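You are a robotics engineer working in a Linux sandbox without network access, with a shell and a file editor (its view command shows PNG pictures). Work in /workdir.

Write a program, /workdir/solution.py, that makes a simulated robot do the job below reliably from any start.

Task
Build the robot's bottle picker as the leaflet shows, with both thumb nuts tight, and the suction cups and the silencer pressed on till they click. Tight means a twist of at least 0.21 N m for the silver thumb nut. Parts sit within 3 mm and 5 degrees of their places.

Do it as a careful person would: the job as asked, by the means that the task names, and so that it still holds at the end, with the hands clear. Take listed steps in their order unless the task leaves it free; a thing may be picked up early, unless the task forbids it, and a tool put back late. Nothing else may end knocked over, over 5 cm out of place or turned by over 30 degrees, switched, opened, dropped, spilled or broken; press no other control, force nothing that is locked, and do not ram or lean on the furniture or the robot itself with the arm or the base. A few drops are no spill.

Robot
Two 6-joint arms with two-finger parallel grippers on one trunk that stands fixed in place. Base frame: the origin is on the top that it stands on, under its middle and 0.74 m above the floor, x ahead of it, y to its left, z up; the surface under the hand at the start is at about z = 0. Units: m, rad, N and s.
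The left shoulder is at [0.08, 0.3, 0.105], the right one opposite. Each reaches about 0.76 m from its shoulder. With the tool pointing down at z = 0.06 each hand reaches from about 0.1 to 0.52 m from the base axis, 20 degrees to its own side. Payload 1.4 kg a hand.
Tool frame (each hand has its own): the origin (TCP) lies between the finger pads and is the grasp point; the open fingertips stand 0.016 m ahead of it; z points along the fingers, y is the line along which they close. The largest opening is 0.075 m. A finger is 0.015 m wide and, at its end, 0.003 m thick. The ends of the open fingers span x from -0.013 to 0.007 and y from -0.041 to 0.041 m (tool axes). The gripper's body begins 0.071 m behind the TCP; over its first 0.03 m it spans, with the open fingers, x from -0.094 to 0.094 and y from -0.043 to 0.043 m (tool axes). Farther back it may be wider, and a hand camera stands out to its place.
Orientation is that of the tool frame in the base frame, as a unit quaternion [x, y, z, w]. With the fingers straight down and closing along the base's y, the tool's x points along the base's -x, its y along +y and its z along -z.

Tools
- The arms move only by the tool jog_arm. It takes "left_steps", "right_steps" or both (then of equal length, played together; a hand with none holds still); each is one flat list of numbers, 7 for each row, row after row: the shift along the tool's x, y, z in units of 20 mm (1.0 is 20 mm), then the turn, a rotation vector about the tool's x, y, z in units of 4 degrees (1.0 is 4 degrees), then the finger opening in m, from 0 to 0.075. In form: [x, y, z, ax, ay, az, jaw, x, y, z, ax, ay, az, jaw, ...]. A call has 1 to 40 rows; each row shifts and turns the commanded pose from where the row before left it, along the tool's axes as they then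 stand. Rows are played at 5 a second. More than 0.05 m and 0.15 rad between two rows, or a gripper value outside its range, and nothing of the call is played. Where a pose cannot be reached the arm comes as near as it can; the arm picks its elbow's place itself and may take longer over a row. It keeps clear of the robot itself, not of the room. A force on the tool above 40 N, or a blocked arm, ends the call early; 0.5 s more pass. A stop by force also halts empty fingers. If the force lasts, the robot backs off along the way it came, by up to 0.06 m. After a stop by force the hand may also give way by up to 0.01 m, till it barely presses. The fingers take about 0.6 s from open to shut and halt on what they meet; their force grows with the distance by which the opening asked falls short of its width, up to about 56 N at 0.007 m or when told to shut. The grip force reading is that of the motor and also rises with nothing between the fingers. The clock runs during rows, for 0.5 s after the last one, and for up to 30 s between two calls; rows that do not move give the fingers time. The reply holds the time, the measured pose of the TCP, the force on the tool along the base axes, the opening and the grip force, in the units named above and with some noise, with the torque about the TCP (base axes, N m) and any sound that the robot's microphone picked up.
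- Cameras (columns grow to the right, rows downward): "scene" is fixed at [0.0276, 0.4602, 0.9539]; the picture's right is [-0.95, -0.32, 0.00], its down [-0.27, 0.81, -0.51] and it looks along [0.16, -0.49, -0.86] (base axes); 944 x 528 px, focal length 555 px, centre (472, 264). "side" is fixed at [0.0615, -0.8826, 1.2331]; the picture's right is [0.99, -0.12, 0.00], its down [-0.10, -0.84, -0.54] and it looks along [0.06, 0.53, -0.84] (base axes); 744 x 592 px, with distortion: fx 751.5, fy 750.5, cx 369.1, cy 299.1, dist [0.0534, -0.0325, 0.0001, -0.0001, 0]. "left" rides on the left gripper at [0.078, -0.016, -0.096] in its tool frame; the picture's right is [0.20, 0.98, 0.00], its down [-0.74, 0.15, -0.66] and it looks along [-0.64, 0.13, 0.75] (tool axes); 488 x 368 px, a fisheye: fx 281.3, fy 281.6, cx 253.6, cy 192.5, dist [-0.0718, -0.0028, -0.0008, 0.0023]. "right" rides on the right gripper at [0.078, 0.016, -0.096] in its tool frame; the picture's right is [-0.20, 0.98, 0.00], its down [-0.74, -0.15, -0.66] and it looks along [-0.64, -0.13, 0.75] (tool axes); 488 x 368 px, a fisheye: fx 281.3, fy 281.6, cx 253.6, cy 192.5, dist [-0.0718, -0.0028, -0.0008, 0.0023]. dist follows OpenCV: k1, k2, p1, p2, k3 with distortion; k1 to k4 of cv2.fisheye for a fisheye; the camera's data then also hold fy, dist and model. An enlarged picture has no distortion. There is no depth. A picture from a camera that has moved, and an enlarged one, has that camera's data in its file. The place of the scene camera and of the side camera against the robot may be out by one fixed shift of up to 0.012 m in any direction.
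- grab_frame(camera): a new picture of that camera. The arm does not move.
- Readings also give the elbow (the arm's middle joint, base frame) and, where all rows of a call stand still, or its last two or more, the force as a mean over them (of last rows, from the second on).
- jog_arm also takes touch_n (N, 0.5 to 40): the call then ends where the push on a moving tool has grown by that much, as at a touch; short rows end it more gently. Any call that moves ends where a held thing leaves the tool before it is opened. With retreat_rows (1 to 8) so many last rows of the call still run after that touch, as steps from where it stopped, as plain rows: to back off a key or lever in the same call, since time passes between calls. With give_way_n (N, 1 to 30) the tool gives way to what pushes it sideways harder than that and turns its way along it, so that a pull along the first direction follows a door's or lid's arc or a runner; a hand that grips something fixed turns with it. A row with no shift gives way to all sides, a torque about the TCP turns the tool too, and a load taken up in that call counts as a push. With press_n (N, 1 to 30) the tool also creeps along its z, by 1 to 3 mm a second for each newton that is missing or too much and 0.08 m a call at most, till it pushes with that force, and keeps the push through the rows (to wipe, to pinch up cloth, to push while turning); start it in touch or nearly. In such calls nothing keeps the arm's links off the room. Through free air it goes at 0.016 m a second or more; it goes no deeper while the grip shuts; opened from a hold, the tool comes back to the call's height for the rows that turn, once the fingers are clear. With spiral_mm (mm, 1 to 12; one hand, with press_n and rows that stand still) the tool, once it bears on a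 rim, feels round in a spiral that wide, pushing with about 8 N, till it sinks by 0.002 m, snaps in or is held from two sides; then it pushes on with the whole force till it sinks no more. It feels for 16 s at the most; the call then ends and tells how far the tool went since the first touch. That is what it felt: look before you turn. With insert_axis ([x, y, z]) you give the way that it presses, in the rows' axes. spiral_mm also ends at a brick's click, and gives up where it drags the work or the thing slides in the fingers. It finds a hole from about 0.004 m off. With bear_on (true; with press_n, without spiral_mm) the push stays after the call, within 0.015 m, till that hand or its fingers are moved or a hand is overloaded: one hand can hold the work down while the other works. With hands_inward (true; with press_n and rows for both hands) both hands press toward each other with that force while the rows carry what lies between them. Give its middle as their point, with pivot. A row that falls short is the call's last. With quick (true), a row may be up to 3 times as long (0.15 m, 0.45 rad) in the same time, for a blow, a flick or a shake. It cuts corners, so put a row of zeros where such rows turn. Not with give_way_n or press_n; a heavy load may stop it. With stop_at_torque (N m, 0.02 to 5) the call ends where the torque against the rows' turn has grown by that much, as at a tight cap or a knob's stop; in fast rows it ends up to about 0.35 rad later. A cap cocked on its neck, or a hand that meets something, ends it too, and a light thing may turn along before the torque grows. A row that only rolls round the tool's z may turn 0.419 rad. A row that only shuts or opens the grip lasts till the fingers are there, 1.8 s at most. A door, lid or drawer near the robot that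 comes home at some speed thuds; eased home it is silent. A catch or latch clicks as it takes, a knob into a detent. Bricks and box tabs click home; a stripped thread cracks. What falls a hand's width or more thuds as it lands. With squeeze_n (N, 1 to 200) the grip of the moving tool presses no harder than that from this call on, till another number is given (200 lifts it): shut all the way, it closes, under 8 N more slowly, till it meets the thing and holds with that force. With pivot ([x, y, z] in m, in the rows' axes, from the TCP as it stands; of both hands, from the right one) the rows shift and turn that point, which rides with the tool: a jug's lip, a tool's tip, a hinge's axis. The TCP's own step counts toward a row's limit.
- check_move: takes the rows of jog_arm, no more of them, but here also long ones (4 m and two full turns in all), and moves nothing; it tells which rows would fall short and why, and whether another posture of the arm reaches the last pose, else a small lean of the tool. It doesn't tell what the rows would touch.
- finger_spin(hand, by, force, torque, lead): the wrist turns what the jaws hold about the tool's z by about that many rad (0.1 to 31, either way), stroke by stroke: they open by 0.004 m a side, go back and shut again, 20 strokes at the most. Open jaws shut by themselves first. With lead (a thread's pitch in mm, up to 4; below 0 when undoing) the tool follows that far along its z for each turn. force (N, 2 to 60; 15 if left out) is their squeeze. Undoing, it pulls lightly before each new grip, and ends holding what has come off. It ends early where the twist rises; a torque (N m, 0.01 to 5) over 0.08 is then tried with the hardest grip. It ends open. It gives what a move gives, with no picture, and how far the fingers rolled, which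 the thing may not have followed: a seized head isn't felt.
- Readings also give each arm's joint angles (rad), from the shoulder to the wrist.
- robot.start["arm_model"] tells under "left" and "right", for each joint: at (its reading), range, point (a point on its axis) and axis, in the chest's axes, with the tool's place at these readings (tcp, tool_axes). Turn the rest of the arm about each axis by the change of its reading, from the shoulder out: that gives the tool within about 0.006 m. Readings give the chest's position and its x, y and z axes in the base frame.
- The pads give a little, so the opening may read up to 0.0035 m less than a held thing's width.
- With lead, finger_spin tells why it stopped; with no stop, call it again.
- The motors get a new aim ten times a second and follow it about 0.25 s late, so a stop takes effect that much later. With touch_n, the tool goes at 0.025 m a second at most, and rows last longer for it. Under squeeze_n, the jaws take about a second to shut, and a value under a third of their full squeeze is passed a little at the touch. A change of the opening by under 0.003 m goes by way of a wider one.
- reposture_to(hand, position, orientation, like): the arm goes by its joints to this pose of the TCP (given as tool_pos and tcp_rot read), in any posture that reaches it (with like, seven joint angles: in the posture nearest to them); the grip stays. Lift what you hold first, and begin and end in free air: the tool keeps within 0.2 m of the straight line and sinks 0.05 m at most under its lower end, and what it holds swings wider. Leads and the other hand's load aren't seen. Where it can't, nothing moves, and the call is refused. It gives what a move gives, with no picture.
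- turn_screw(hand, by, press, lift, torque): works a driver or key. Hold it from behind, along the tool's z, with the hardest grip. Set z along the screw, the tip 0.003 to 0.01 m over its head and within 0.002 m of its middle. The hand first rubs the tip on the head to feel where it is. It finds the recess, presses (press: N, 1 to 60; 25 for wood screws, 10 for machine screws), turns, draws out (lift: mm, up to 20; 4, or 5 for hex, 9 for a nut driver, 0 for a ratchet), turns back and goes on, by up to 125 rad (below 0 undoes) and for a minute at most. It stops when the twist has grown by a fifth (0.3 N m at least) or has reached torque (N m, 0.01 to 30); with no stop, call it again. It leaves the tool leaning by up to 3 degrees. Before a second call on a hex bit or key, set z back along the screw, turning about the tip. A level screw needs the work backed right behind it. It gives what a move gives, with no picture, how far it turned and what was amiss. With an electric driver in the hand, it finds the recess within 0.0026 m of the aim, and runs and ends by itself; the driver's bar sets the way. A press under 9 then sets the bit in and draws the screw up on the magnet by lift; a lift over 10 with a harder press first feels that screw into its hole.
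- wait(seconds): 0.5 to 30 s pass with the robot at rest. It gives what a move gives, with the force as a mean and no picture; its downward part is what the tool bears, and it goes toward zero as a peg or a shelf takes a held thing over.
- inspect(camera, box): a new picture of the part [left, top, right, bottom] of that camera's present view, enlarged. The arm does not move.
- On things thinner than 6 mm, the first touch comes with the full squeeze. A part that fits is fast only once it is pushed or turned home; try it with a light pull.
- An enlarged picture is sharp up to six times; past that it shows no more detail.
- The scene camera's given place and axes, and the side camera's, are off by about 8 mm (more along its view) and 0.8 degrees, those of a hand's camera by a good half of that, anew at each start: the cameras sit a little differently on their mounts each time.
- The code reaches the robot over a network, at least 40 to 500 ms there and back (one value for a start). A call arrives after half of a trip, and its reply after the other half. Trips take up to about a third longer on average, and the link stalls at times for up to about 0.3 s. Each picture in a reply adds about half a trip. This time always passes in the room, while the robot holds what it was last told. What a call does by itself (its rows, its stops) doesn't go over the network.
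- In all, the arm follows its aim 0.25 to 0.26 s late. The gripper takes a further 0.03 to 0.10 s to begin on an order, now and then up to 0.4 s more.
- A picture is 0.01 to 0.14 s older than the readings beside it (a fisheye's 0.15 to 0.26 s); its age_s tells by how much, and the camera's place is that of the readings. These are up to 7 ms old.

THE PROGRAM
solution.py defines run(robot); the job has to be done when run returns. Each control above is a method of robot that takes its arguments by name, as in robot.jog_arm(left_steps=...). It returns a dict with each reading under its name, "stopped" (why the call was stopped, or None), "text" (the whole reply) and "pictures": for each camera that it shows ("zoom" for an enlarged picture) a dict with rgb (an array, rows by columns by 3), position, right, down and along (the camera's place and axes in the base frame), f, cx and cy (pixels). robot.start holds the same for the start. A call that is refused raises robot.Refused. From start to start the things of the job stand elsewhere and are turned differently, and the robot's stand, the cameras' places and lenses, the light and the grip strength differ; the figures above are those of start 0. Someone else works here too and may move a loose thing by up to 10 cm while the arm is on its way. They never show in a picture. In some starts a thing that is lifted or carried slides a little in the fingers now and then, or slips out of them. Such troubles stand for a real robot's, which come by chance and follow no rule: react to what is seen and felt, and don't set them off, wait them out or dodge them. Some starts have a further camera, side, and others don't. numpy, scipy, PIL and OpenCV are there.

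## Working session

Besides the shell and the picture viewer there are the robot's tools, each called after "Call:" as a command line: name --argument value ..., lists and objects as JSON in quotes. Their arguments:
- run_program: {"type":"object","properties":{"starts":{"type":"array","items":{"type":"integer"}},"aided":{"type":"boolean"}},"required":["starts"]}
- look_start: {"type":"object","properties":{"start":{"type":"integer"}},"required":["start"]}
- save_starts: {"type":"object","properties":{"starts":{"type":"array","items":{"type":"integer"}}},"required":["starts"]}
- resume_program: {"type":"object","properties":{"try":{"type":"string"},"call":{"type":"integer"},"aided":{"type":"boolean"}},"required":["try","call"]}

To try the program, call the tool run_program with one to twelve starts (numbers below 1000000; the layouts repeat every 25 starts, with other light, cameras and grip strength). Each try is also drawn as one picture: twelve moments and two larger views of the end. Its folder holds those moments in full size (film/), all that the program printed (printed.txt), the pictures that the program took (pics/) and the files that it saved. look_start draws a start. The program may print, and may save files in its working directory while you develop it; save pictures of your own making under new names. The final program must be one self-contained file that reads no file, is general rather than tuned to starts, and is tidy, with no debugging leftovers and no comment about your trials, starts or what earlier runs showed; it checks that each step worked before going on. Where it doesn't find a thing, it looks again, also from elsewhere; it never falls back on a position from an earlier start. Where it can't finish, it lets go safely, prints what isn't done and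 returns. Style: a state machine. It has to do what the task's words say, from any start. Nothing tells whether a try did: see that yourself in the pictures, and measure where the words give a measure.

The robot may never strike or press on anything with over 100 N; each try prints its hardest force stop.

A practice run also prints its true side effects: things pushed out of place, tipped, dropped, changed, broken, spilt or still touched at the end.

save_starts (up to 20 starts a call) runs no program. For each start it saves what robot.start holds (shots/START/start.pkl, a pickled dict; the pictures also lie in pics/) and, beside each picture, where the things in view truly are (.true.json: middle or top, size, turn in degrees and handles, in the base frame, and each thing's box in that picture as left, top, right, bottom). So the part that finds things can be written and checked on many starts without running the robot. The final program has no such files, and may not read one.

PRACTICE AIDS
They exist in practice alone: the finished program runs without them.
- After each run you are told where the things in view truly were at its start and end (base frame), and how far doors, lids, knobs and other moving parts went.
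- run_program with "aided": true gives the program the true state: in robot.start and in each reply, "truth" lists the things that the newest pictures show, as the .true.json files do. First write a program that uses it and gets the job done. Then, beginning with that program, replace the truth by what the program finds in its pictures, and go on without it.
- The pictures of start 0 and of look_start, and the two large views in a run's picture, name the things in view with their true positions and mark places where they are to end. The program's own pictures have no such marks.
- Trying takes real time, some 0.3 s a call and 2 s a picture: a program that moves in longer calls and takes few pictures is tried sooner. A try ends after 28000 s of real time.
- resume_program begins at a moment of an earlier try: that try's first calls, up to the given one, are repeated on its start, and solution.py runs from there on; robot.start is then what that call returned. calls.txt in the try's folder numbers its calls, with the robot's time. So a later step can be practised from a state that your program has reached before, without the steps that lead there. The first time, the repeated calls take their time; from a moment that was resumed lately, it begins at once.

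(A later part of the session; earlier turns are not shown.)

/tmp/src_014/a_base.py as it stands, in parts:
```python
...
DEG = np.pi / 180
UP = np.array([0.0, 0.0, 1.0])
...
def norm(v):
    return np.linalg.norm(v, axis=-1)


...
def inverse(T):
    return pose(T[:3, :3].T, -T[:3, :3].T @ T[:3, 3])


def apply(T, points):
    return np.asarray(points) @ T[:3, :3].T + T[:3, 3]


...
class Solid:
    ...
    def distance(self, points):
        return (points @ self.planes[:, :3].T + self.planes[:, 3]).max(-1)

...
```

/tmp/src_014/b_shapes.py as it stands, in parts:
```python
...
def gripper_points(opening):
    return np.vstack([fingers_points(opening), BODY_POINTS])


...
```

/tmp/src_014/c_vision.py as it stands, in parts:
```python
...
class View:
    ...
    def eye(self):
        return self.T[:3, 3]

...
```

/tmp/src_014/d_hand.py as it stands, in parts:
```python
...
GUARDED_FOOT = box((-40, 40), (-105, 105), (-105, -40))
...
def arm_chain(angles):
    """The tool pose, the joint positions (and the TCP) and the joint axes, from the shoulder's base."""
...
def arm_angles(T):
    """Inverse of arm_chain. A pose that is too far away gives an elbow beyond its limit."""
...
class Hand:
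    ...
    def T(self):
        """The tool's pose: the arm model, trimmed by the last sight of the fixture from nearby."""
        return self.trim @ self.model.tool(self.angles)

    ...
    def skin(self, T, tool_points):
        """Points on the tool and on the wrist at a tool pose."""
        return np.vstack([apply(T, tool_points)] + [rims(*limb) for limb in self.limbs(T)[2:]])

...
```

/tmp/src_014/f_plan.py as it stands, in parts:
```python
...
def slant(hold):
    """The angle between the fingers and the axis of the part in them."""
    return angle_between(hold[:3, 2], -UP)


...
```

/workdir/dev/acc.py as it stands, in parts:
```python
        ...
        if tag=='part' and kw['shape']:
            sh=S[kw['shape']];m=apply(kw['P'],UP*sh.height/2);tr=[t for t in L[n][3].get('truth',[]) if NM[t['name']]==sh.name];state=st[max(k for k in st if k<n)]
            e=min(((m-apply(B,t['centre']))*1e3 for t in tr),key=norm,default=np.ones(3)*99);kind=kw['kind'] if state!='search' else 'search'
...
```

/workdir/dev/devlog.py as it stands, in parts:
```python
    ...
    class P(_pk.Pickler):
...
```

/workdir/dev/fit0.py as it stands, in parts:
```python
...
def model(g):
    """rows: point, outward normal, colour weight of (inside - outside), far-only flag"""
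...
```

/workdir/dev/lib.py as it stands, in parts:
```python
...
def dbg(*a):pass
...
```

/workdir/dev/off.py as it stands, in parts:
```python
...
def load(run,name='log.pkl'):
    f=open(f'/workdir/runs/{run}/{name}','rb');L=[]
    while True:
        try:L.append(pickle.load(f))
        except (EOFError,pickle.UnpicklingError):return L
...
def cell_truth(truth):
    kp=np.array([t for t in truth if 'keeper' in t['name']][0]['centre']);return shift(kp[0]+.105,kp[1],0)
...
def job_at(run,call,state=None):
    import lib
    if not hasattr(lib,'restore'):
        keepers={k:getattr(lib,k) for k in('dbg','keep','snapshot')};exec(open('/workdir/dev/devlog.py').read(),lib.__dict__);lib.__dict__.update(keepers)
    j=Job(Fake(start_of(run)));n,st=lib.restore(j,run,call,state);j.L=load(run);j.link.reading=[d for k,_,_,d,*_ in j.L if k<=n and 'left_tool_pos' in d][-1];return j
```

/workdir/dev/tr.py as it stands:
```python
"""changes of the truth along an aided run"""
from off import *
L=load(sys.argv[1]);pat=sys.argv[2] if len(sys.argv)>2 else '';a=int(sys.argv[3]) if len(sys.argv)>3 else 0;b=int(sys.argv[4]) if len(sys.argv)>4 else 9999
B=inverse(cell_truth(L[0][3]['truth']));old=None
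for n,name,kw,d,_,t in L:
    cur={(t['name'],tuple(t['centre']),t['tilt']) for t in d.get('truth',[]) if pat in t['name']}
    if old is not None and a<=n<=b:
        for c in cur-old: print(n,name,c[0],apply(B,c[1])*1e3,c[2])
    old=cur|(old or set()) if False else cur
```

```bash
cd /workdir && grep -n "TROUBLE" runs/014_start9/dbg.txt | head -10; awk '/TROUBLE/{c++} c<6' runs/014_start9/dbg.txt | tail -52 | cut -c1-260
```

```text
231:[257] TROUBLE the right hand did not get through: out of reach
237:[261] TROUBLE the right hand did not get through: out of reach
243:[265] TROUBLE the right hand did not get through: out of reach
253:[274] TROUBLE the fingers met something on their way down to the thumb nut
258:[276] TROUBLE the right hand did not get through: there is no free way
263:[278] TROUBLE the right hand did not get through: there is no free way
268:[280] TROUBLE the right hand did not get through: there is no free way
273:[282] TROUBLE the right hand did not get through: there is no free way
276:[284] TROUBLE no hand can take the thumb nut as it lies
284:[290] TROUBLE no hand can take the thumb nut as it lies
[202] settle [-0.69  0.14  0.9 ] 0.87
[204] stroke [-0.78 -1.3  20.26] [ 1.2 -2.2  2.3] [0.17 0.25 0.01]
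[208] stroke [-0.64 -1.19 19.05] [0.1 1.4 0.5] [-0.19 -0.03  0.04]
[212] stroke [-0.26 -1.18 18.66] [ 1.4 -1.4 -0.5] [0.19 0.3  0.04]
[215] settle [-0.3   0.04  0.8 ] 0.55
[217] stroke [-0.37 -1.18 19.53] [ 2.6 -1.1  0.7] [0.1  0.42 0.05]
[221] stroke [ 0.05 -0.98 18.64] [ 2.  -1.3 -0.1] [-0.08  0.22  0.02]
[225] stroke [ 0.14 -0.66 18.16] [ 2.8 -0.4 -0.3] [0.12 0.22 0.04]
[228] settle [ 0.7  -0.46  0.28] 0.98
[230] stroke [-0.55 -0.89 19.64] [ 0.6 -1.   0.5] [0.07 0.27 0.08]
[234] stroke [-0.56 -1.17 19.54] [ 1.8 -1.3 -0.8] [-0.07  0.15  0.08]
[238]    >> jog_arm {'stop_at_torque': 0.25} ['stopped in row 24 (left hand): the torque grew by the amount asked; the commanded pose is now the measured one']
[250] tighten 0.4 [np.float64(0.05), np.float64(0.16), np.float64(0.22), np.float64(0.18), np.float64(0.26), np.float64(0.31), np.float64(0.36), np.float64(0.37), np.float64(0.41), np.float64(0.41), np.float64(0.36), np.float64(0.44)]
[253] STATE check left 642.2
[254] sight left 81 0.82 [ 2.12 -2.89 -0.27  0.48 -0.06 -0.68]
[254] check thumb nut at y = 175 mm 0.78 [ 1.04  9.99 -0.    0.34  0.04  1.05]
[254] STATE choose left 642.2
[254] grasp right 3.09 [-176.72 -270.85    8.38] [ 0.38 -0.34  1.03 -0.52 -0.12  0.65]
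[254] STATE fetch left 642.2
[256]    >> jog_arm {} ["right hand out of reach, approached as far as the arm can: row 23 (row 23: the arm would meet the robot's body; short by 0.022 m and 0.0 rad)"]
[257] TROUBLE the right hand did not get through: out of reach
[257] STATE recover right 657.6
[259] STATE choose right 660.0
[259] grasp right 4.18 [-176.72 -270.85    8.38] [ 0.72 -0.    1.   -0.5  -0.28  0.5 ]
[259] STATE fetch right 660.0
[260]    >> jog_arm {} ["right hand out of reach, approached as far as the arm can: row 4 (row 4: the arm would meet the robot's body; short by 0.003 m and 0.105 rad)"]
[261] TROUBLE the right hand did not get through: out of reach
[261] STATE recover right 664.6
[263] STATE choose right 667.0
[263] grasp right 4.92 [-176.72 -270.85    8.38] [-0.78 -0.28  1.   -0.52  0.16 -0.51]
[263] STATE fetch right 667.0
[264]    >> jog_arm {} ["right hand out of reach, approached as far as the arm can: row 25 (row 25: the arm would meet the robot's body; short by 0.012 m and 0.0 rad)"]
[265] TROUBLE the right hand did not get through: out of reach
[265] STATE recover right 675.0
[267] STATE choose right 677.3
[267] grasp right 6.45 [-176.72 -270.85    8.38] [ 0.55  0.07  0.93 -0.48 -0.24  0.42]
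[267] STATE fetch right 677.3
[269] identify [-176.72 -270.85    8.38] ('thumb nut', 0.93, array([-175.77, -270.89,    8.91]), 0)
[271]    >> jog_arm {'touch_n': 6} ["right hand out of reach, approached as far as the arm can: row 2 (row 2: the arm would meet the robot's body; short by 0.004 m and 0.0 rad)"]
[272] feel [ 1.92 -0.61 20.16] [0.1 0.  0.2]
[273]    >> jog_arm {'touch_n': 6} ["right hand out of reach, approached as far as the arm can: row 2 (row 2: the arm would meet the robot's body; short by 0.004 m and 0.0 rad)"]
[274] feel [ 1.82 -0.71 19.96] [ 0.3 -0.1 -1.2]
[274] TROUBLE the fingers met something on their way down to the thumb nut
[274] STATE recover right 692.9
[276] STATE choose right 695.2
[276] grasp right 7.74 [-175.77 -270.89    8.91] [ 0.38 -0.34  1.03 -0.52 -0.12  0.65]
[276] STATE fetch right 695.2
[276] TROUBLE the right hand did not get through: there is no free way
[276] STATE recover right 695.2
[278] STATE choose right 699.1
[278] grasp right 8.92 [-175.77 -270.89    8.91] [ 0.72 -0.    1.   -0.5  -0.28  0.5 ]
[278] STATE fetch right 699.1
```

```bash
cd /workdir && ls exp runs | tr '\n' ' '; cat exp/$(ls -t exp | sed -n 2p); grep -h "robot's body" runs/014_*/dbg.txt | grep -v TROUBLE | cut -c1-250; ls runs/012*; cd dev; python3 - <<'EOF'
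from off import *
r=os.path.basename(glob.glob('/workdir/runs/012*')[0]);L=load(r)
import collections
k=0
for n,name,kw,d,*_ in L:
    if name=='check_move' and k<4 and n%7==0: print(n,len(list(kw.values())[0])//7,d['text'][:900],list(d));k+=1
EOF
```

```text
exp: common.py e1.py e2.py e3.py e4.py e5.py e6.py guard.py sync.py  runs: 002_start0 003_start2 003_start3 004_start0 005_start0 005_start11 005_start6 006_start0 007_start0 008_start0 009_start0 009_start1 009_start6 009_start7 010_start10 010_start3 010_start6 010_start8 010_start9 011_start0 011_start10 011_start2 011_start6 012_start0 012_start6 013_start6 014_start1 014_start10 014_start11 014_start2 014_start3 014_start5 014_start6 014_start7 014_start8 014_start9 def run(robot):
    import pickle
    rng=np.random.default_rng(1);out=[];s=robot.start
    for k in range(500):
        h='left';root=shift(.06,.3,.105)
        P=pose(Rotation.from_quat(s[h+'_tcp_rot']).as_matrix(),s[h+'_tool_pos'])
        while True:
            b=rng.uniform(-2.2,2.2);roll=rng.uniform(-2,2);lean=rng.choice([0,0,0,15,-15,-25,25,-35])*DEG;z=rng.uniform(.015,.16);r=rng.uniform(.07,.2)
            A=tool_pose(root[:3,3]*(1,1,0)+rot_z(b)@(.25,0,z),b+roll,lean)
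            B=tool_pose(root[:3,3]*(1,1,0)+rot_z(b)@(r,0,z),b+roll,lean)
            if k>=350:
                a=rng.uniform(-.8,2.5);p=rot_z(a)@(r,0,z);b=np.arctan2(p[1]-.3,p[0]-.06)
                B=tool_pose(p,b+roll,lean);A=shift(*rot_z(a)@(.24-r,0,0))@B
                if norm((A-root)[:2,3])<.2:continue
            elif norm(A[:2,3])<.2:continue
            qs=[arm_angles(inverse(root)@T) for T in(A,B)]
            if all((q>JOINT_LOW+.05).all() and (q<JOINT_HIGH-.05).all() for q in qs):break
        q0=arm_angles(inverse(root)@P);path=[P]+[root@arm_chain(q0+(qs[0]-q0)*t)[0] for t in(.33,.66,1)]+[B]
        steps=[float(v) for a,c in zip(path,path[1:]) for x in [untwist(inverse(a)@c)] for v in(*x[3:]/.02,*x[:3]/4/DEG,.05)]
        try: r_=robot.check_move(left_steps=steps);t=r_['text']
        except robot.Refused as e: t='REFUSED '+str(e)
        if k<2:print(t[:600],list(r_))
        out.append((A,B,t))
    pickle.dump(out,open('guard.pkl','wb'))
[439]    >> jog_arm {} ['stops so far: 1', "stopped in row 29 (right hand): the arm was blocked (arm near the robot's body); the commanded pose is now the measured one"]
[314]    >> jog_arm {} ["left hand out of reach, approached as far as the arm can: row 30 (row 30: the arm would meet the robot's body; short by 0.012 m and 0.0 rad)"]
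[319]    >> jog_arm {} ["left hand out of reach, approached as far as the arm can: row 28 (row 28: the arm would meet the robot's body; short by 0.004 m and 0.0 rad)"]
[451]    >> jog_arm {'touch_n': 6} ["left hand out of reach, approached as far as the arm can: row 2 (row 2: the arm would meet the robot's body; short by 0.003 m and 0.0 rad)"]
[453]    >> jog_arm {'touch_n': 6} ["left hand out of reach, approached as far as the arm can: row 1 (row 1: the arm would meet the robot's body; short by 0.004 m and 0.0 rad)"]
[460]    >> jog_arm {} ["left hand out of reach, approached as far as the arm can: row 1 (row 1: the arm would meet the robot's body; short by 0.004 m and 0.0 rad)"]
[462]    >> jog_arm {'touch_n': 6} ["left hand out of reach, approached as far as the arm can: row 1 (row 1: the arm would meet the robot's body; short by 0.004 m and 0.0 rad)"]
[464]    >> jog_arm {'touch_n': 6} ["left hand out of reach, approached as far as the arm can: row 1 (row 1: the arm would meet the robot's body; short by 0.004 m and 0.0 rad)"]
[424]    >> jog_arm {'touch_n': 6} ["left hand out of reach, approached as far as the arm can: row 6 (row 6: the arm would meet the robot's body; short by 0.003 m and 0.0 rad)"]
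[426]    >> jog_arm {'touch_n': 6} ["left hand out of reach, approached as far as the arm can: row 2 (row 2: the arm would meet the robot's body; short by 0.004 m and 0.0 rad)"]
[428]    >> jog_arm {'touch_n': 6} ["left hand out of reach, approached as far as the arm can: row 2 (row 2: the arm would meet the robot's body; short by 0.003 m and 0.0 rad)"]
[460]    >> jog_arm {'touch_n': 6} ["left hand out of reach, approached as far as the arm can: row 5 (row 5: the arm would meet the robot's body; short by 0.004 m and 0.0 rad)"]
[462]    >> jog_arm {'touch_n': 6} ["left hand out of reach, approached as far as the arm can: row 2 (row 2: the arm would meet the robot's body; short by 0.004 m and 0.0 rad)"]
[256]    >> jog_arm {} ["right hand out of reach, approached as far as the arm can: row 23 (row 23: the arm would meet the robot's body; short by 0.022 m and 0.0 rad)"]
[260]    >> jog_arm {} ["right hand out of reach, approached as far as the arm can: row 4 (row 4: the arm would meet the robot's body; short by 0.003 m and 0.105 rad)"]
[264]    >> jog_arm {} ["right hand out of reach, approached as far as the arm can: row 25 (row 25: the arm would meet the robot's body; short by 0.012 m and 0.0 rad)"]
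[271]    >> jog_arm {'touch_n': 6} ["right hand out of reach, approached as far as the arm can: row 2 (row 2: the arm would meet the robot's body; short by 0.004 m and 0.0 rad)"]
[273]    >> jog_arm {'touch_n': 6} ["right hand out of reach, approached as far as the arm can: row 2 (row 2: the arm would meet the robot's body; short by 0.004 m and 0.0 rad)"]
runs/012_start0:
calls.txt
dbg.txt
film
film.png
guard.pkl
log.pkl
pics
printed.txt
solution.py

runs/012_start6:
calls.txt
dbg.txt
film
film.png
guard.pkl
log.pkl
pics
printed.txt
solution.py
7 4 every row is in reach ['stopped', 'text', 'every row is in reach', 'truth', 'pictures']
14 4 left hand would fall short: row 4 (row 4: the arm would meet the robot's body; short by 0.013 m and 0.0 rad; no clear posture reaches the last pose from here; it does with the tool turned by [-0.192, -0.175, -0.07] rad about the base axes) ['stopped', 'text', 'left hand would fall short', 'truth', 'pictures']
21 4 left hand would fall short: row 4 (row 4: the arm would meet the robot's body; short by 0.034 m and 0.0 rad; no clear posture reaches the last pose from here) ['stopped', 'text', 'left hand would fall short', 'truth', 'pictures']
28 4 every row is in reach ['stopped', 'text', 'every row is in reach', 'truth', 'pictures']
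```

View /workdir/runs/014_start9/film.png

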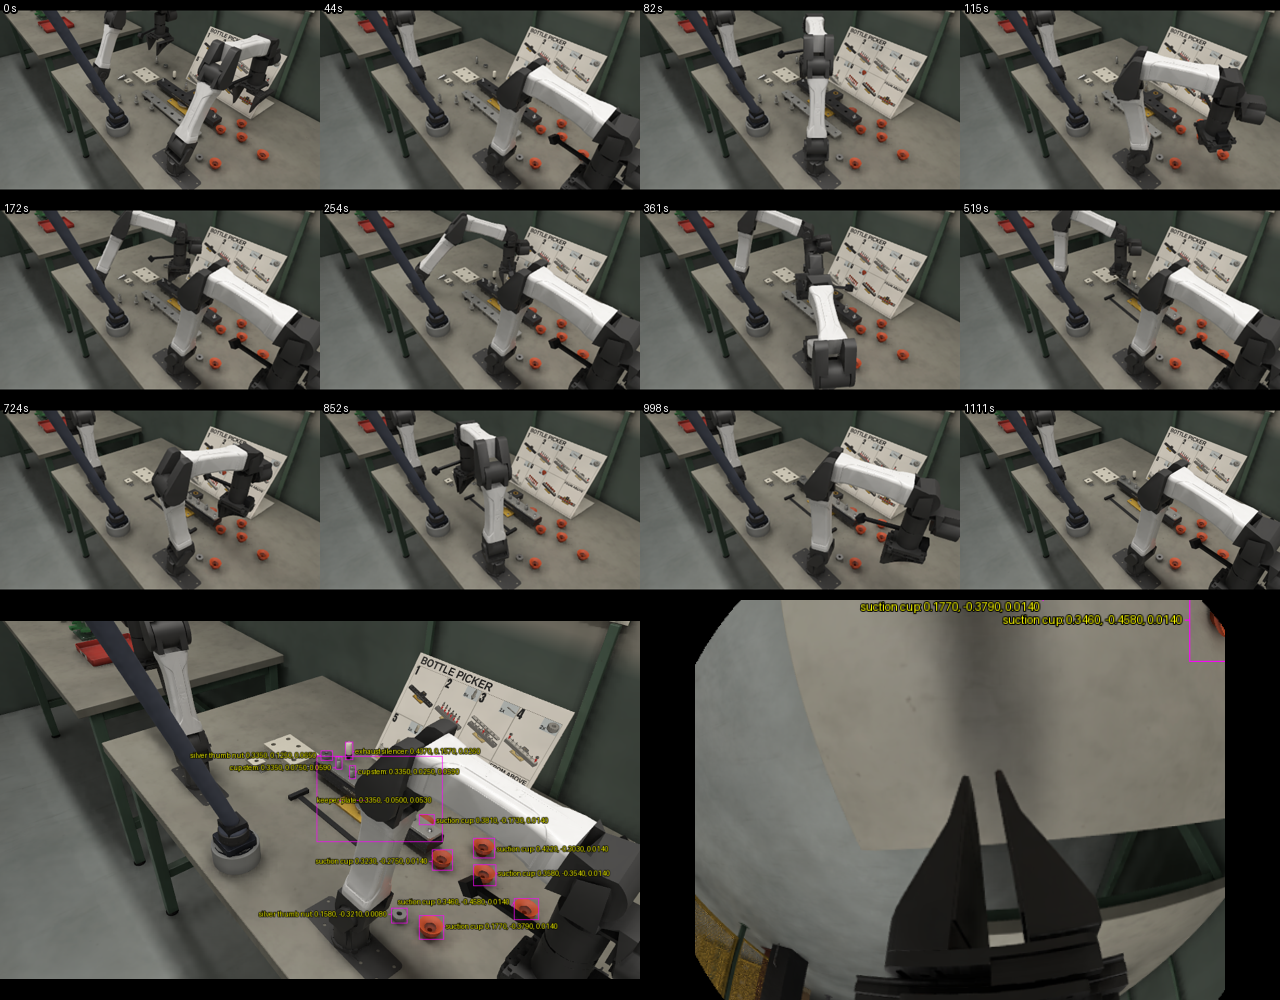

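```bash
cd /workdir/dev && cat > guardev.py <<'EOF'
from off import *
for run in [os.path.basename(r) for a in sys.argv[1:] for r in sorted(glob.glob('/workdir/runs/'+a+'*'))]:
    L=load(run)
    for n,name,kw,d,*_ in L:
        if "robot's body" in d['text'] and name=='jog_arm':
            j=job_at(run,n);j.link.reading=d;h=[h for h in j.hands if h.name+'_steps' in kw][0];h.trim=np.eye(4);T=h.T
            loc=inverse(h.model.foot)@T;P=gripper_points(h.opening);pts=apply(loc,P);sh,el=arm_chain(arm_angles(loc))[1][1:3]
            al=np.clip((pts-sh)@(el-sh)/norm(el-sh)**2,0,1);fa=norm(pts-sh-al[:,None]*(el-sh))-.043;ff=GUARDED_FOOT.distance(pts)
            sk=h.skin(T,P);m=[round(s.distance(sk).min()*1e3) for s in j.world.fixed[-4:-2]]
            print(run,n,h.name,'pos',(loc[:3,3]*1e3+(0,0,105)).round(),'q',arm_angles(loc),'jaw %d'%(h.opening*1e3),'arm %d'%(fa.min()*1e3),(P[fa.argmin()]*1e3).round(),'foot %d'%(ff.min()*1e3),(P[ff.argmin()]*1e3).round(),'mast',m)
EOF
python3 guardev.py 014; sed -i "s/if NM\[t\['name'\]\]==sh.name/if NM.get(t['name'])==sh.name/" acc.py; python3 acc.py 014
```

```text
014_start11 439 right pos [ 68. -95.  93.] q [-0.64 -0.53  0.77 -0.24 -0.01  0.91] jaw 70 arm 9 [  6.  50. -31.] foot 11 [ 6. 38. 16.] mast [302, 327]
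014_start6 314 left pos [108. -47.  59.] q [-0.77 -0.56  0.92 -0.36  0.02 -1.06] jaw 57 arm 3 [  6. -52. -51.] foot 20 [-34. -40. -22.] mast [136, 168]
014_start6 319 left pos [111. -47.  73.] q [-0.07 -0.55  0.85 -0.3  -0.    1.11] jaw 57 arm 10 [  6.  52. -51.] foot 33 [  6.  40. -22.] mast [146, 179]
014_start6 451 left pos [  42. -438.   52.] q [-1.57  0.69 -0.38 -0.3   0.   -1.57] jaw 55 arm 176 [ -51.  -40. -200.] foot 280 [-92. -53. -71.] mast [35, 59]
014_start6 453 left pos [  42. -438.   52.] q [-1.57  0.69 -0.38 -0.3   0.   -1.57] jaw 55 arm 176 [ -51.  -40. -200.] foot 280 [-92. -53. -71.] mast [35, 59]
014_start6 460 left pos [  40. -439.   55.] q [-1.38  0.73 -0.45 -0.27 -0.01  1.37] jaw 55 arm 169 [   0.   40. -200.] foot 281 [  6.  53. -71.] mast [49, 74]
014_start6 462 left pos [  40. -439.   55.] q [-1.38  0.73 -0.46 -0.27 -0.01  1.37] jaw 55 arm 169 [   0.   40. -200.] foot 281 [  6.  53. -71.] mast [49, 74]
014_start6 464 left pos [  40. -439.   55.] q [-1.38  0.73 -0.46 -0.27 -0.01  1.37] jaw 55 arm 169 [   0.   40. -200.] foot 281 [  6.  53. -71.] mast [49, 74]
014_start7 424 left pos [  78. -479.   34.] q [-1.5   0.91 -0.7  -0.21  0.   -1.64] jaw 55 arm 171 [ -68.  -40. -200.] foot 321 [  6. -53. -71.] mast [83, 105]
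014_start7 426 left pos [  79. -480.   33.] q [-1.5   0.91 -0.69 -0.23  0.01 -1.64] jaw 55 arm 172 [ -68.  -40. -200.] foot 321 [  6. -53. -71.] mast [83, 105]
014_start7 428 left pos [  79. -480.   32.] q [-1.5   0.91 -0.68 -0.23  0.01 -1.64] jaw 55 arm 172 [ -51.  -40. -200.] foot 321 [  6. -53. -71.] mast [83, 105]
014_start7 460 left pos [  78. -479.   37.] q [-1.5   0.84 -0.59 -0.26  0.   -1.9 ] jaw 55 arm 164 [ -85.  -40. -200.] foot 299 [-92. -53. -71.] mast [66, 92]
014_start7 462 left pos [  79. -478.   36.] q [-1.5   0.84 -0.58 -0.26  0.01 -1.9 ] jaw 55 arm 164 [ -85.  -40. -200.] foot 298 [-92. -53. -71.] mast [65, 92]
014_start9 256 right pos [103. -19.  91.] q [ 0.38 -0.39  0.77 -0.18 -0.17  0.65] jaw 57 arm 7 [  6.  44. -31.] foot 30 [ 6. 34.  0.] mast [208, 239]
014_start9 260 right pos [102. -15. 104.] q [ 0.55 -0.3   0.74 -0.1  -0.26  0.58] jaw 57 arm 9 [  6.  44. -31.] foot 27 [ 6. 32. 16.] mast [184, 222]
014_start9 264 right pos [100. -19.  81.] q [-0.69 -0.36  0.8  -0.22  0.15 -0.61] jaw 57 arm 4 [  6. -44. -31.] foot 24 [  6. -35.  -7.] mast [221, 249]
014_start9 271 right pos [103. -15.  39.] q [ 0.53  0.07  0.84 -0.36 -0.28  0.44] jaw 43 arm 5 [ 100.   36. -109.] foot 34 [ 6. 25. 16.] mast [200, 219]
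014_start9 273 right pos [103. -15.  38.] q [ 0.53  0.07  0.84 -0.36 -0.28  0.43] jaw 43 arm 5 [ 100.   36. -109.] foot 34 [ 6. 25. 16.] mast [201, 219]
014_start1 177:iden,nut,0.50,2
014_start10
014_start11 167:iden,nut,0.59,1 173:hold,nut,0.57,1
014_start2 161:iden,tem,0.36,1 188:iden,tem,0.47,2 250:iden,nut,0.52,2
014_start3 171:sear,cup,0.54,15 332:iden,tem,0.31,11
014_start5 245:chec,nut,0.58,1 270:iden,nut,0.57,2 422:iden,cup,0.36,8Traceback (most recent call last):
  File "/workdir/dev/acc.py", line 10, in <module>
    sh=S[kw['shape']];m=apply(kw['P'],UP*sh.height/2);tr=[t for t in L[n][3].get('truth',[]) if NM.get(t['name'])==sh.name];state=st[max(k for k in st if k<n)]
                                                                     ~^^^
IndexError: list index out of range
```

```bash
cd /workdir/dev && sed -i "s/for t in L\[n\]\[3\].get('truth',\[\])/for t in {x[0]:x for x in L}[n][3].get('truth',[])/" acc.py; python3 acc.py 014 | tail -32; cat > seatev.py <<'EOF'
"""each alignment: slant, believed and true error of the part just before it is lowered, outcome"""
from off import *
NM={'cup stem':'cup stem','suction cup':'suction cup','silver thumb nut':'thumb nut','exhaust silencer':'silencer','keeper plate':'keeper plate'}
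rows=[]
for run in [os.path.basename(r) for a in sys.argv[1:] if a!='-a' for r in sorted(glob.glob('/workdir/runs/'+a+'*'))]:
    L={x[0]:x for x in load(run)};S=[(n,s) for n,s,_ in load(run,'snap.pkl')];B=inverse(cell_truth(L[0][3]['truth'])) if 'truth' in L[0][3] else None
    for k,(n,s) in enumerate(S):
        if s=='seat' and S[k-1][1]=='align':
            j=job_at(run,n,'seat');h=j.hand;P=h.T@h.hold;sh=j.site.shape;m=apply(P,UP*sh.height/2)
            e,tilt=min((((apply(B,t['centre'])-m)*1e3,t['tilt']) for t in L[n][3].get('truth',[]) if NM.get(t['name'])==sh.name),key=lambda x:norm(x[0]),default=(np.zeros(3),0))
            spiral=any('spiral_mm' in L[i][2] for i in range(n+1,S[k+1][0]+1) if i in L)
            bad=S[k+1][1]=='recover';sl=slant(h.hold)/DEG
            rows.append((sl,bad,spiral,norm(e[:2])))
            if bad or spiral or sl>20 or norm(e[:2])>1.5 or '-a' in sys.argv: print(run[4:],n,h.name[0],j.site.name[-22:],'slant %d'%sl,'believed',((P-j.site.T)[:3,3]*1e3).round(1),'true-bel',e.round(1),'tilt',tilt,'calls',S[k+1][0]-n,'SPIRAL'*spiral,'FAIL'*bad)
a=np.array(rows,float)
for lo,hi in((0,8),(8,20),(20,30),(30,50)):
    b=a[(a[:,0]>=lo)&(a[:,0]<hi)];print(lo,hi,len(b),'fail',b[:,1].sum(),'spiral',b[:,2].sum())
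EOF
python3 seatev.py 014
```

```text
014_start10
014_start11 167:iden,nut,0.59,1 173:hold,nut,0.57,1
014_start2 161:iden,tem,0.36,1 188:iden,tem,0.47,2 250:iden,nut,0.52,2
014_start3 171:sear,cup,0.54,15 332:iden,tem,0.31,11
014_start5 245:chec,nut,0.58,1 270:iden,nut,0.57,2 422:iden,cup,0.36,8
014_start6 193:iden,tem,0.48,3 395:iden,cer,0.60,2
014_start7
014_start8 54:sear,nut,0.39,14 590:hold,cup,0.74,5 597:hold,cup,0.73,5 604:hold,cup,0.70,6 611:hold,cup,0.72,5 619:hold,cup,0.71,5 626:hold,cup,0.69,4 634:hold,cup,0.71,4 642:hold,cup,0.70,5 649:hold,cup,0.71,4 657:hold,cup,0.71,5 664:hold,cup,0.68,5 671:hold,cup,0.68,6 678:hold,cup,0.72,5
014_start9
check cup stem 60 score [0.69 0.78 0.84 0.93] bias [ 0.  -0.1  0.2] sd [0.4 0.4 0.4] max [1.1 1.1 1.1]
check keeper plate 10 score [0.77 0.79 0.8  0.84] bias [ 0.1 -0.2 -0.2] sd [0.3 0.3 0.4] max [0.6 0.7 0.8]
check silencer 9 score [0.75 0.78 0.82 0.9 ] bias [-0.3  0.3  0.9] sd [0.5 0.4 0.8] max [0.9 1.  2.4]
check suction cup 54 score [0.81 0.87 0.88 0.92] bias [ 0.1  0.3 -1.1] sd [0.2 0.8 0.4] max [0.5 1.6 2.3]
check thumb nut 22 score [0.58 0.65 0.69 0.81] bias [-0.   0.1  0.6] sd [0.3 0.5 0.4] max [0.9 1.1 1.3]
false silencer 13 score [0.25 0.33 0.39 0.56] bias [0. 0. 0.] sd [0. 0. 0.] max [0. 0. 0.]
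false thumb nut 12 score [0.4  0.41 0.5  0.59] bias [0. 0. 0.] sd [0. 0. 0.] max [0. 0. 0.]
hold cup stem 71 score [0.54 0.69 0.76 0.93] bias [ 0.4 -0.  -0.2] sd [0.7 0.6 0.6] max [1.6 1.2 2. ]
hold keeper plate 10 score [0.81 0.85 0.88 0.93] bias [ 0.1  0.1 -0.6] sd [0.3 0.5 0.5] max [0.7 1.1 1.2]
hold silencer 10 score [0.69 0.7  0.73 0.78] bias [ 0.5  0.3 -0.7] sd [0.7 0.5 1. ] max [1.4 0.8 2.2]
hold suction cup 74 score [0.62 0.76 0.85 0.92] bias [-0.1  0.3  0.5] sd [0.6 0.8 2. ] max [2.5 1.7 5.4]
hold thumb nut 20 score [0.57 0.64 0.68 0.81] bias [0.2 0.3 0.3] sd [0.7 0.7 0.6] max [1.8 1.9 1.7]
identify cup stem 66 score [0.31 0.72 0.81 0.94] bias [0.2 0.2 1. ] sd [1.3 1.5 1.5] max [ 6.   8.6 10. ]
identify silencer 9 score [0.6  0.73 0.86 0.9 ] bias [-0.5  0.  -0.3] sd [0.9 1.2 1.7] max [2.9 1.9 4.8]
identify suction cup 66 score [0.36 0.89 0.91 0.94] bias [ 0.8 -0.3 -1. ] sd [1.1 1.3 0.8] max [5.7 5.9 2.2]
identify thumb nut 22 score [0.5  0.63 0.68 0.93] bias [0.5 0.3 0.5] sd [0.8 1.2 0.8] max [2.2 3.3 2. ]
keeper keeper plate 11 score [0.87 0.88 0.91 0.93] bias [-0.1 -0.1 -0. ] sd [0.1 0.3 0.4] max [0.3 0.6 0.6]
offer cup stem 10 score [0.65 0.69 0.75 0.82] bias [ 0.2 -0.1 -0.6] sd [0.5 0.6 1.2] max [0.7 1.  3. ]
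offer suction cup 2 score [0.86 0.86 0.86 0.87] bias [-0.2 -0.5 -0.4] sd [0.  0.  0.5] max [0.2 0.5 0.9]
search cup stem 68 score [0.5  0.62 0.72 0.96] bias [0.2 0.5 0.5] sd [0.9 0.9 0.7] max [2.3 3.  1.6]
search silencer 11 score [0.78 0.84 0.85 0.89] bias [-0.1 -0.5  1.4] sd [0.5 1.1 0.6] max [1.  3.  2.5]
search suction cup 76 score [0.54 0.89 0.91 0.95] bias [ 0.4 -0.3 -1.2] sd [1.3 1.5 1.9] max [ 4.5  4.9 13.8]
search thumb nut 46 score [0.39 0.71 0.76 0.88] bias [ 0.9 -0.3  0.3] sd [1.7 1.4 1.1] max [10.6  9.3  3.1]
start1 154 l cup stem at y = 25 mm slant 25 believed [ 0.4 -0.2 17.8] true-bel [-0.3  0.2  0. ] tilt 0 calls 3  
start1 374 r tion cup at y = -75 mm slant 0 believed [-0.1  0.5 13.5] true-bel [-0.9 -1.5  0.9] tilt 0 calls 6  
start10 360 l silencer at y = 0 mm slant 36 believed [ 0.3 -0.  14.1] true-bel [-0.3 -0.1 -0.8] tilt 2 calls 5 SPIRAL FAIL
start10 373 l silencer at y = 0 mm slant 36 believed [ 0.1  0.1 15. ] true-bel [1.  1.  1.3] tilt 2 calls 6  
start10 438 r ction cup at y = 25 mm slant 0 believed [-0.   0.2 12.6] true-bel [ 1.1 -1.2 -0.2] tilt 0 calls 6  
start10 476 r tion cup at y = 125 mm slant 35 believed [-0.5  0.4 12.8] true-bel [ 0.5 -0.4 -1.5] tilt 0 calls 7  
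start11 101 l cup stem at y = 25 mm slant 0 believed [ 0.  -0.2 16.2] true-bel [0.9 1.2 0.7] tilt 0 calls 3  
start11 177 r umb nut at y = -175 mm slant 0 believed [-1.3  0.3 11.6] true-bel [ 0.3 -2.3 -0.6] tilt 1 calls 1  
start11 341 l silencer at y = 0 mm slant 2 believed [ 0.4  0.5 13.8] true-bel [1.6 0.4 1.5] tilt 2 calls 8  
start11 362 r ion cup at y = -125 mm slant 0 believed [-0.2 -0.  12.8] true-bel [ 0.2 -1.9  0.5] tilt 0 calls 6  
start2 135 r cup stem at y = -25 mm slant 0 believed [ 0.3  0.9 17.3] true-bel [-0.3 -1.8  0.6] tilt 1 calls 3  
start2 244 r eper plate at y = 0 mm slant 0 believed [ 0.5  0.8 41.8] true-bel [-0.5 -1.8 -0.8] tilt 1 calls 3  
start2 479 r tion cup at y = -75 mm slant 0 believed [ 0.1 -0.4 12.9] true-bel [-0.1 -1.6  0.5] tilt 0 calls 6  
start2 498 r tion cup at y = -25 mm slant 0 believed [-0.7  0.6 12.1] true-bel [ 0.7 -2.6  0.2] tilt 0 calls 6  
start2 516 r ction cup at y = 25 mm slant 0 believed [ 0.1 -0.3 13.1] true-bel [-0.1 -1.7  1.2] tilt 0 calls 7  
start3 400 l cup stem at y = 75 mm slant 39 believed [-0.9  0.3 16.6] true-bel [ 1.9  1.8 -0.8] tilt 0 calls 3  
start3 574 r silencer at y = 0 mm slant 34 believed [-0.2  0.2 15. ] true-bel [-0.8 -1.3  0.3] tilt 2 calls 6  
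start3 605 r tion cup at y = -75 mm slant 0 believed [ 0.2  0.  12.9] true-bel [ 0.8 -2.  -0.5] tilt 0 calls 8 SPIRAL 
start5 73 r up stem at y = -125 mm slant 0 believed [ 0.2 -0.  17.3] true-bel [-1.2 -0.9 -0.5] tilt 0 calls 3  
start5 88 r cup stem at y = -75 mm slant 0 believed [ 0.6  1.4 17. ] true-bel [-1.6 -1.3  0.8] tilt 1 calls 5 SPIRAL FAIL
start5 112 r cup stem at y = 25 mm slant 0 believed [ 0.1  0.3 16.8] true-bel [-1.1 -1.2  1.1] tilt 0 calls 3  
start5 156 r cup stem at y = -75 mm slant 25 believed [-0.2  0.  16.1] true-bel [-1.8 -0.1  0.8] tilt 0 calls 3  
start5 277 r humb nut at y = 175 mm slant 0 believed [ 0.1 -0.2 12. ] true-bel [-1.1  1.2 -1. ] tilt 1 calls 1  
start5 348 r silencer at y = 0 mm slant 0 believed [ 0.  -0.2 14.4] true-bel [-1.   1.3  0.9] tilt 1 calls 6  
start5 394 r tion cup at y = -25 mm slant 0 believed [ 0.1  0.2 13.2] true-bel [-0.  -2.1  0.1] tilt 0 calls 6  
start5 456 r tion cup at y = 125 mm slant 25 believed [ 0.2  0.8 13.8] true-bel [ 0.9 -0.7  0.5] tilt 0 calls 7  
start6 74 l cup stem at y = 125 mm slant 0 believed [-0.  -0.2 17.7] true-bel [ 0.   0.  -0.9] tilt 0 calls 5 SPIRAL FAIL
start6 438 r tion cup at y = -75 mm slant 0 believed [-0.1 -0.3 13.3] true-bel [ 0.1 -1.7  0. ] tilt 0 calls 6  
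start6 513 r ction cup at y = 75 mm slant 25 believed [-0.6 -0.4 12.7] true-bel [ 1.6 -0.7  0.7] tilt 0 calls 10  
start6 536 r ction cup at y = 25 mm slant 14 believed [ 0.6 -0.1 12.6] true-bel [-1.6  0.   0.7] tilt 1 calls 6  
start7 117 l cup stem at y = 25 mm slant 0 believed [ 0.7 -0.7 17.3] true-bel [-0.6  1.8 -0.4] tilt 0 calls 3  
start7 162 l up stem at y = -125 mm slant 34 believed [ 0.5 -0.4 17. ] true-bel [-0.4  1.3 -0.1] tilt 0 calls 3  
start7 178 l eper plate at y = 0 mm slant 0 believed [-0.1 -0.5 40.8] true-bel [1.1 1.5 0.2] tilt 0 calls 3  
start7 194 r umb nut at y = -175 mm slant 0 believed [ 1.1  0.2 13.2] true-bel [ 1.  -1.2 -0.2] tilt 1 calls 1  
start7 413 l ction cup at y = 75 mm slant 0 believed [ 0.5 -0.1 12.7] true-bel [0.5 2.1 0.7] tilt 0 calls 6  
start7 444 r tion cup at y = -25 mm slant 25 believed [-0.1  0.2 13.2] true-bel [-0.9 -0.1  0.2] tilt 0 calls 9  
start8 112 l cup stem at y = 25 mm slant 0 believed [-1.6 -0.8 17.1] true-bel [-0.5  0.8 -0.3] tilt 0 calls 5 SPIRAL FAIL
start8 126 l cup stem at y = -25 mm slant 0 believed [ 0.3  0.4 17.3] true-bel [-0.3 -0.5  0.6] tilt 0 calls 5 SPIRAL FAIL
start8 139 l cup stem at y = -75 mm slant 0 believed [-0.1  0.3 16.9] true-bel [-0.9 -0.3  1. ] tilt 0 calls 5 SPIRAL FAIL
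start8 198 l cup stem at y = -75 mm slant 24 believed [ 0.6  0.5 16.5] true-bel [-0.7 -0.4 -0.6] tilt 0 calls 3  
start8 296 r umb nut at y = -175 mm slant 0 believed [-0.2  1.3 12.5] true-bel [ 1.2 -1.3  0.5] tilt 0 calls 1  
start8 461 l silencer at y = 0 mm slant 2 believed [-0.5  0.  14.1] true-bel [-1.5  0.1  2.2] tilt 2 calls 6  
start8 560 r ion cup at y = -125 mm slant 25 believed [-0.1  0.2 13.3] true-bel [ 0.1 -1.1  0.1] tilt 0 calls 6  
start8 580 l tion cup at y = -75 mm slant 35 believed [ 1.3  0.5 13.4] true-bel [1.7 0.5 3. ] tilt 20 calls 5 SPIRAL FAIL
start8 714 l tion cup at y = -75 mm slant 9 believed [ 0.9  0.4 13.4] true-bel [ 0.1 -2.4  0.9] tilt 0 calls 6  
start9 91 l cup stem at y = 75 mm slant 0 believed [-0.1  0.4 17.4] true-bel [-1.7 -0.3  0.4] tilt 0 calls 3  
start9 168 r cup stem at y = -75 mm slant 0 believed [ 0.1 -0.4 16.3] true-bel [-1.  -1.6  0.5] tilt 0 calls 3  
0 8 134 fail 5.0 spiral 6.0
8 20 11 fail 0.0 spiral 0.0
20 30 7 fail 0.0 spiral 0.0
30 50 7 fail 2.0 spiral 2.0
```

```bash
cd /workdir && cat > dev/seg.sh <<'EOF'
#!/bin/bash
# seg.sh RUN from to
awk -v a=$2 -v b=$3 '{n=substr($1,2)+0} n>=a&&n<=b' /workdir/runs/$1/dbg.txt | sed 's/np.float64(\([-0-9.]*\))/\1/g; s/the commanded pose is now the measured one/CMD=MEAS/' | cut -c1-${4:-300}
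EOF
chmod +x dev/seg.sh; dev/seg.sh 014_start6 70 80; dev/seg.sh 014_start8 106 118;  dev/seg.sh 014_start8 124 132; dev/seg.sh 014_start5 84 94; dev/seg.sh 014_start10 358 366; cd dev; python3 tr.py 014_start6 stem 72 81;  python3 tr.py 014_start8 stem 124 132; python3 tr.py 014_start5 stem 86 94
```

```text
[70] sight left 91 0.83 [ 3.01  3.43  2.32 -0.6   1.82  1.13]
[70] hold cup stem [0.78 0.75] 0.78 [ 1.35  1.3   0.28  1.34  0.12 -0.43]
[71] settle [-0.39  0.3  -1.11] 0.8
[72] settle [ 0.59 -0.08 -0.26] 0.71
[73] settle [ 0.41 -0.43  0.03] 0.67
[74] settle [-0.06  0.01  0.72] 0.41
[74] STATE seat left 142.7
[75]    >> jog_arm {'touch_n': 6} ["stopped in row 4 (left hand): the force on the tool changed by as much as was asked; the commanded pose now lies on the row's line, as far along as the tool got"]
[75] feel [-2.09  1.26 13.7 ] [0.5 0.1 0.5]
[76]    >> jog_arm {'touch_n': 6} ["stopped in row 3 (left hand): the force on the tool changed by as much as was asked; the commanded pose now lies on the row's line, as far along as the tool got"]
[76] feel [-2.51  1.56 13.34] [-1.3  0.4 -0.3]
[77]    >> jog_arm {'press_n': 8, 'spiral_mm': 4} ['the left tool went since the first touch: [0.0003, 0.0002, 0.0]']
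[78]    >> jog_arm {'touch_n': 6} ["stopped in row 2 (left hand): the force on the tool changed by as much as was asked; the commanded pose now lies on the row's line, as far along as the tool got"]
[78] feel [-0.86  0.54 13.26] [-1.2  1.4  0. ]
[79]    >> jog_arm {'touch_n': 6} ["stopped in row 2 (left hand): the force on the tool changed by as much as was asked; the commanded pose now lies on the row's line, as far along as the tool got"]
[79] feel [-0.94  0.44 13.23] [-0.7  0.7  0.3]
[79] TROUBLE the cup stem at y = 125 mm does not go down
[79] STATE recover left 165.9
[106] shut 12.7 [ 0.3 -1.1  0. ]
[106] STATE choose left 210.8
[106] STATE align left 210.8
[108] sight left 205 0.78 [ 4.64  2.52 -2.71 -0.67  0.51  0.17]
[108] hold cup stem [0.74 0.71] 0.74 [-0.67 -0.46  0.   -0.09  0.11 -0.53]
[109] settle [-1.38 -0.28 -2.83] 2.04
[110] settle [ 1.09 -0.4   0.45] 1.29
[111] settle [0.86 0.8  0.11] 1.22
[112] settle [-1.48 -0.78  0.15] 1.8
[112] STATE seat left 222.6
[113]    >> jog_arm {'touch_n': 6} ["stopped in row 4 (left hand): the force on the tool changed by as much as was asked; the commanded pose now lies on the row's line, as far along as the tool got"]
[113] feel [-3.23 -0.56 13.06] [-1.6 -0.2  0.3]
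[114]    >> jog_arm {'touch_n': 6} ["stopped in row 3 (left hand): the force on the tool changed by as much as was asked; the commanded pose now lies on the row's line, as far along as the tool got"]
[114] feel [-3.23 -0.66 13.06] [ 0.2 -0.7  1.6]
[115]    >> jog_arm {'press_n': 8, 'spiral_mm': 4} ['the left tool went since the first touch: [0.0002, -0.0004, -0.0001]']
[116]    >> jog_arm {'touch_n': 6} ["stopped in row 2 (left hand): the force on the tool changed by as much as was asked; the commanded pose now lies on the row's line, as far along as the tool got"]
[116] feel [-1.7   0.61 13.06] [-0.4  0.5  0.2]
[117]    >> jog_arm {'touch_n': 6} ["stopped in row 2 (left hand): the force on the tool changed by as much as was asked; the commanded pose now lies on the row's line, as far along as the tool got"]
[117] feel [-1.61  0.71 12.86] [-0.1 -0.2  1.1]
[117] TROUBLE the cup stem at y = 25 mm does not go down
[117] STATE recover left 245.2
[124] settle [ 0.7  -0.42 -1.09] 1.0
[125] settle [ 0.39 -0.32  0.01] 0.65
[126] settle [0.38 0.48 0.29] 0.69
[126] STATE seat left 257.0
[127]    >> jog_arm {'touch_n': 6} ["stopped in row 4 (left hand): the force on the tool changed by as much as was asked; the commanded pose now lies on the row's line, as far along as the tool got"]
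[127] feel [-1.05  1.2  12.51] [-0.9  0.   0.9]
[128]    >> jog_arm {'touch_n': 6} ["stopped in row 3 (left hand): the force on the tool changed by as much as was asked; the commanded pose now lies on the row's line, as far along as the tool got"]
[128] feel [-1.44  0.8  12.51] [-0.4  0.2 -1.3]
[129]    >> jog_arm {'press_n': 8, 'spiral_mm': 4} ['the left tool went since the first touch: [0.0001, -0.0003, -0.0001]']
[130]    >> jog_arm {'touch_n': 6} ["stopped in row 2 (left hand): the force on the tool changed by as much as was asked; the commanded pose now lies on the row's line, as far along as the tool got"]
[130] feel [-1.38  0.71 12.31] [-0.4 -1.  -1.3]
[131]    >> jog_arm {'touch_n': 6} ["stopped in row 2 (left hand): the force on the tool changed by as much as was asked; the commanded pose now lies on the row's line, as far along as the tool got"]
[131] feel [-1.57  0.52 12.31] [-1.5  0.7  0.2]
[131] TROUBLE the cup stem at y = -25 mm does not go down
[131] STATE recover left 279.8
[84] sight right 220 0.8 [ 2.24 -1.15 -0.62  0.36  0.47  0.85]
[84] hold cup stem [0.78 0.74] 0.78 [ 0.58 -0.55  0.18 -0.82  0.13 -0.03]
[85] settle [-0.03  0.41 -1.47] 0.92
[86] settle [-0.14 -0.46 -1.25] 0.96
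[87] settle [ 1.41 -0.03  0.22] 1.62
[88] settle [0.53 1.26 0.  ] 1.59
[88] STATE seat right 159.7
[89]    >> jog_arm {'touch_n': 6} ["stopped in row 4 (right hand): the force on the tool changed by as much as was asked; the commanded pose now lies on the row's line, as far along as the tool got"]
[89] feel [-1.58  1.56 12.33] [ 0.5  0.3 -0.6]
[90]    >> jog_arm {'touch_n': 6} ["stopped in row 2 (right hand): the force on the tool changed by as much as was asked; the commanded pose now lies on the row's line, as far along as the tool got"]
[90] feel [-1.78  1.35 12.33] [-1.6  0.7 -0.3]
[91]    >> jog_arm {'press_n': 8, 'spiral_mm': 4} ['the right tool went since the first touch: [0.0001, 0.0001, -0.0001]']
[92]    >> jog_arm {'touch_n': 6} ["stopped in row 2 (right hand): the force on the tool changed by as much as was asked; the commanded pose now lies on the row's line, as far along as the tool got"]
[92] feel [-2.01  0.21 12.55] [-1.2  0.6 -0.3]
[93]    >> jog_arm {'touch_n': 6} ["stopped in row 2 (right hand): the force on the tool changed by as much as was asked; the commanded pose now lies on the row's line, as far along as the tool got"]
[93] feel [-2.21  0.42 12.41] [-1.2 -0.3 -0.1]
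[93] TROUBLE the cup stem at y = -75 mm does not go down
[93] STATE recover right 181.6
[359] sight left 191 0.72 [ 2.3  -3.75 -4.08 -0.4   0.76  0.54]
[359] hold silencer [0.73 0.65] 0.73 [ 0.22 -1.69 -4.13 -0.77  0.3   0.35]
[360] settle [ 0.3   0.09 -0.59] 0.48
[360] STATE seat left 852.1
[361]    >> jog_arm {'touch_n': 6} ["stopped in row 4 (left hand): the force on the tool changed by as much as was asked; the commanded pose now lies on the row's line, as far along as the tool got"]
[361] feel [ 0.81 -0.42 10.23] [-0.5  1.9 -0.9]
[362]    >> jog_arm {'touch_n': 6} ["stopped in row 3 (left hand): the force on the tool changed by as much as was asked; the commanded pose now lies on the row's line, as far along as the tool got"]
[362] feel [ 1.01 -0.83 11.11] [-0.3  1.4  0. ]
[363]    >> jog_arm {'press_n': 8, 'spiral_mm': 4} ['the left tool went since the first touch: [0.0095, -0.0071, 0.0]', 'stopped in row 10 (left hand): it sank and bears again, or is held from two sides; CMD=MEAS']
[364]    >> jog_arm {'touch_n': 6} ["stopped in row 4 (left hand): the force on the tool changed by as much as was asked; the commanded pose now lies on the row's line, as far along as the tool got"]
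[364] feel [ 0.5  -0.29 10.55] [-1.1  2.3 -1. ]
[365]    >> jog_arm {'touch_n': 6} ["stopped in row 4 (left hand): the force on the tool changed by as much as was asked; the commanded pose now lies on the row's line, as far along as the tool got"]
[365] feel [ 0.76 -0.56 10.73] [-1.5  2.6 -0.3]
[365] TROUBLE the silencer at y = 0 mm does not go down
[365] STATE recover left 862.1
72 jog_arm cup stem [  0. 126.  75.] 0
73 jog_arm cup stem [  0. 126.  76.] 0
74 jog_arm cup stem [  0. 125.  76.] 0
75 jog_arm cup stem [ -2. 127.  72.] 0
76 jog_arm cup stem [ -3. 127.  72.] 0
77 jog_arm cup stem [ -3. 127.  72.] 1
78 jog_arm cup stem [ -4. 127.  72.] 0
79 jog_arm cup stem [ -4. 127.  72.] 1
125 jog_arm cup stem [  0. -25.  77.] 0
127 jog_arm cup stem [ -2. -24.  72.] 0
129 jog_arm cup stem [ -2. -24.  72.] 1
130 jog_arm cup stem [ -4. -23.  72.] 1
87 jog_arm cup stem [  0. -74.  77.] 1
88 jog_arm cup stem [ -1. -75.  77.] 1
89 jog_arm cup stem [ -3. -74.  72.] 1
91 jog_arm cup stem [ -4. -74.  72.] 2
92 jog_arm cup stem [ -5. -75.  72.] 2
94 reposture_to cup stem [ -5. -74.  72.] 2
```

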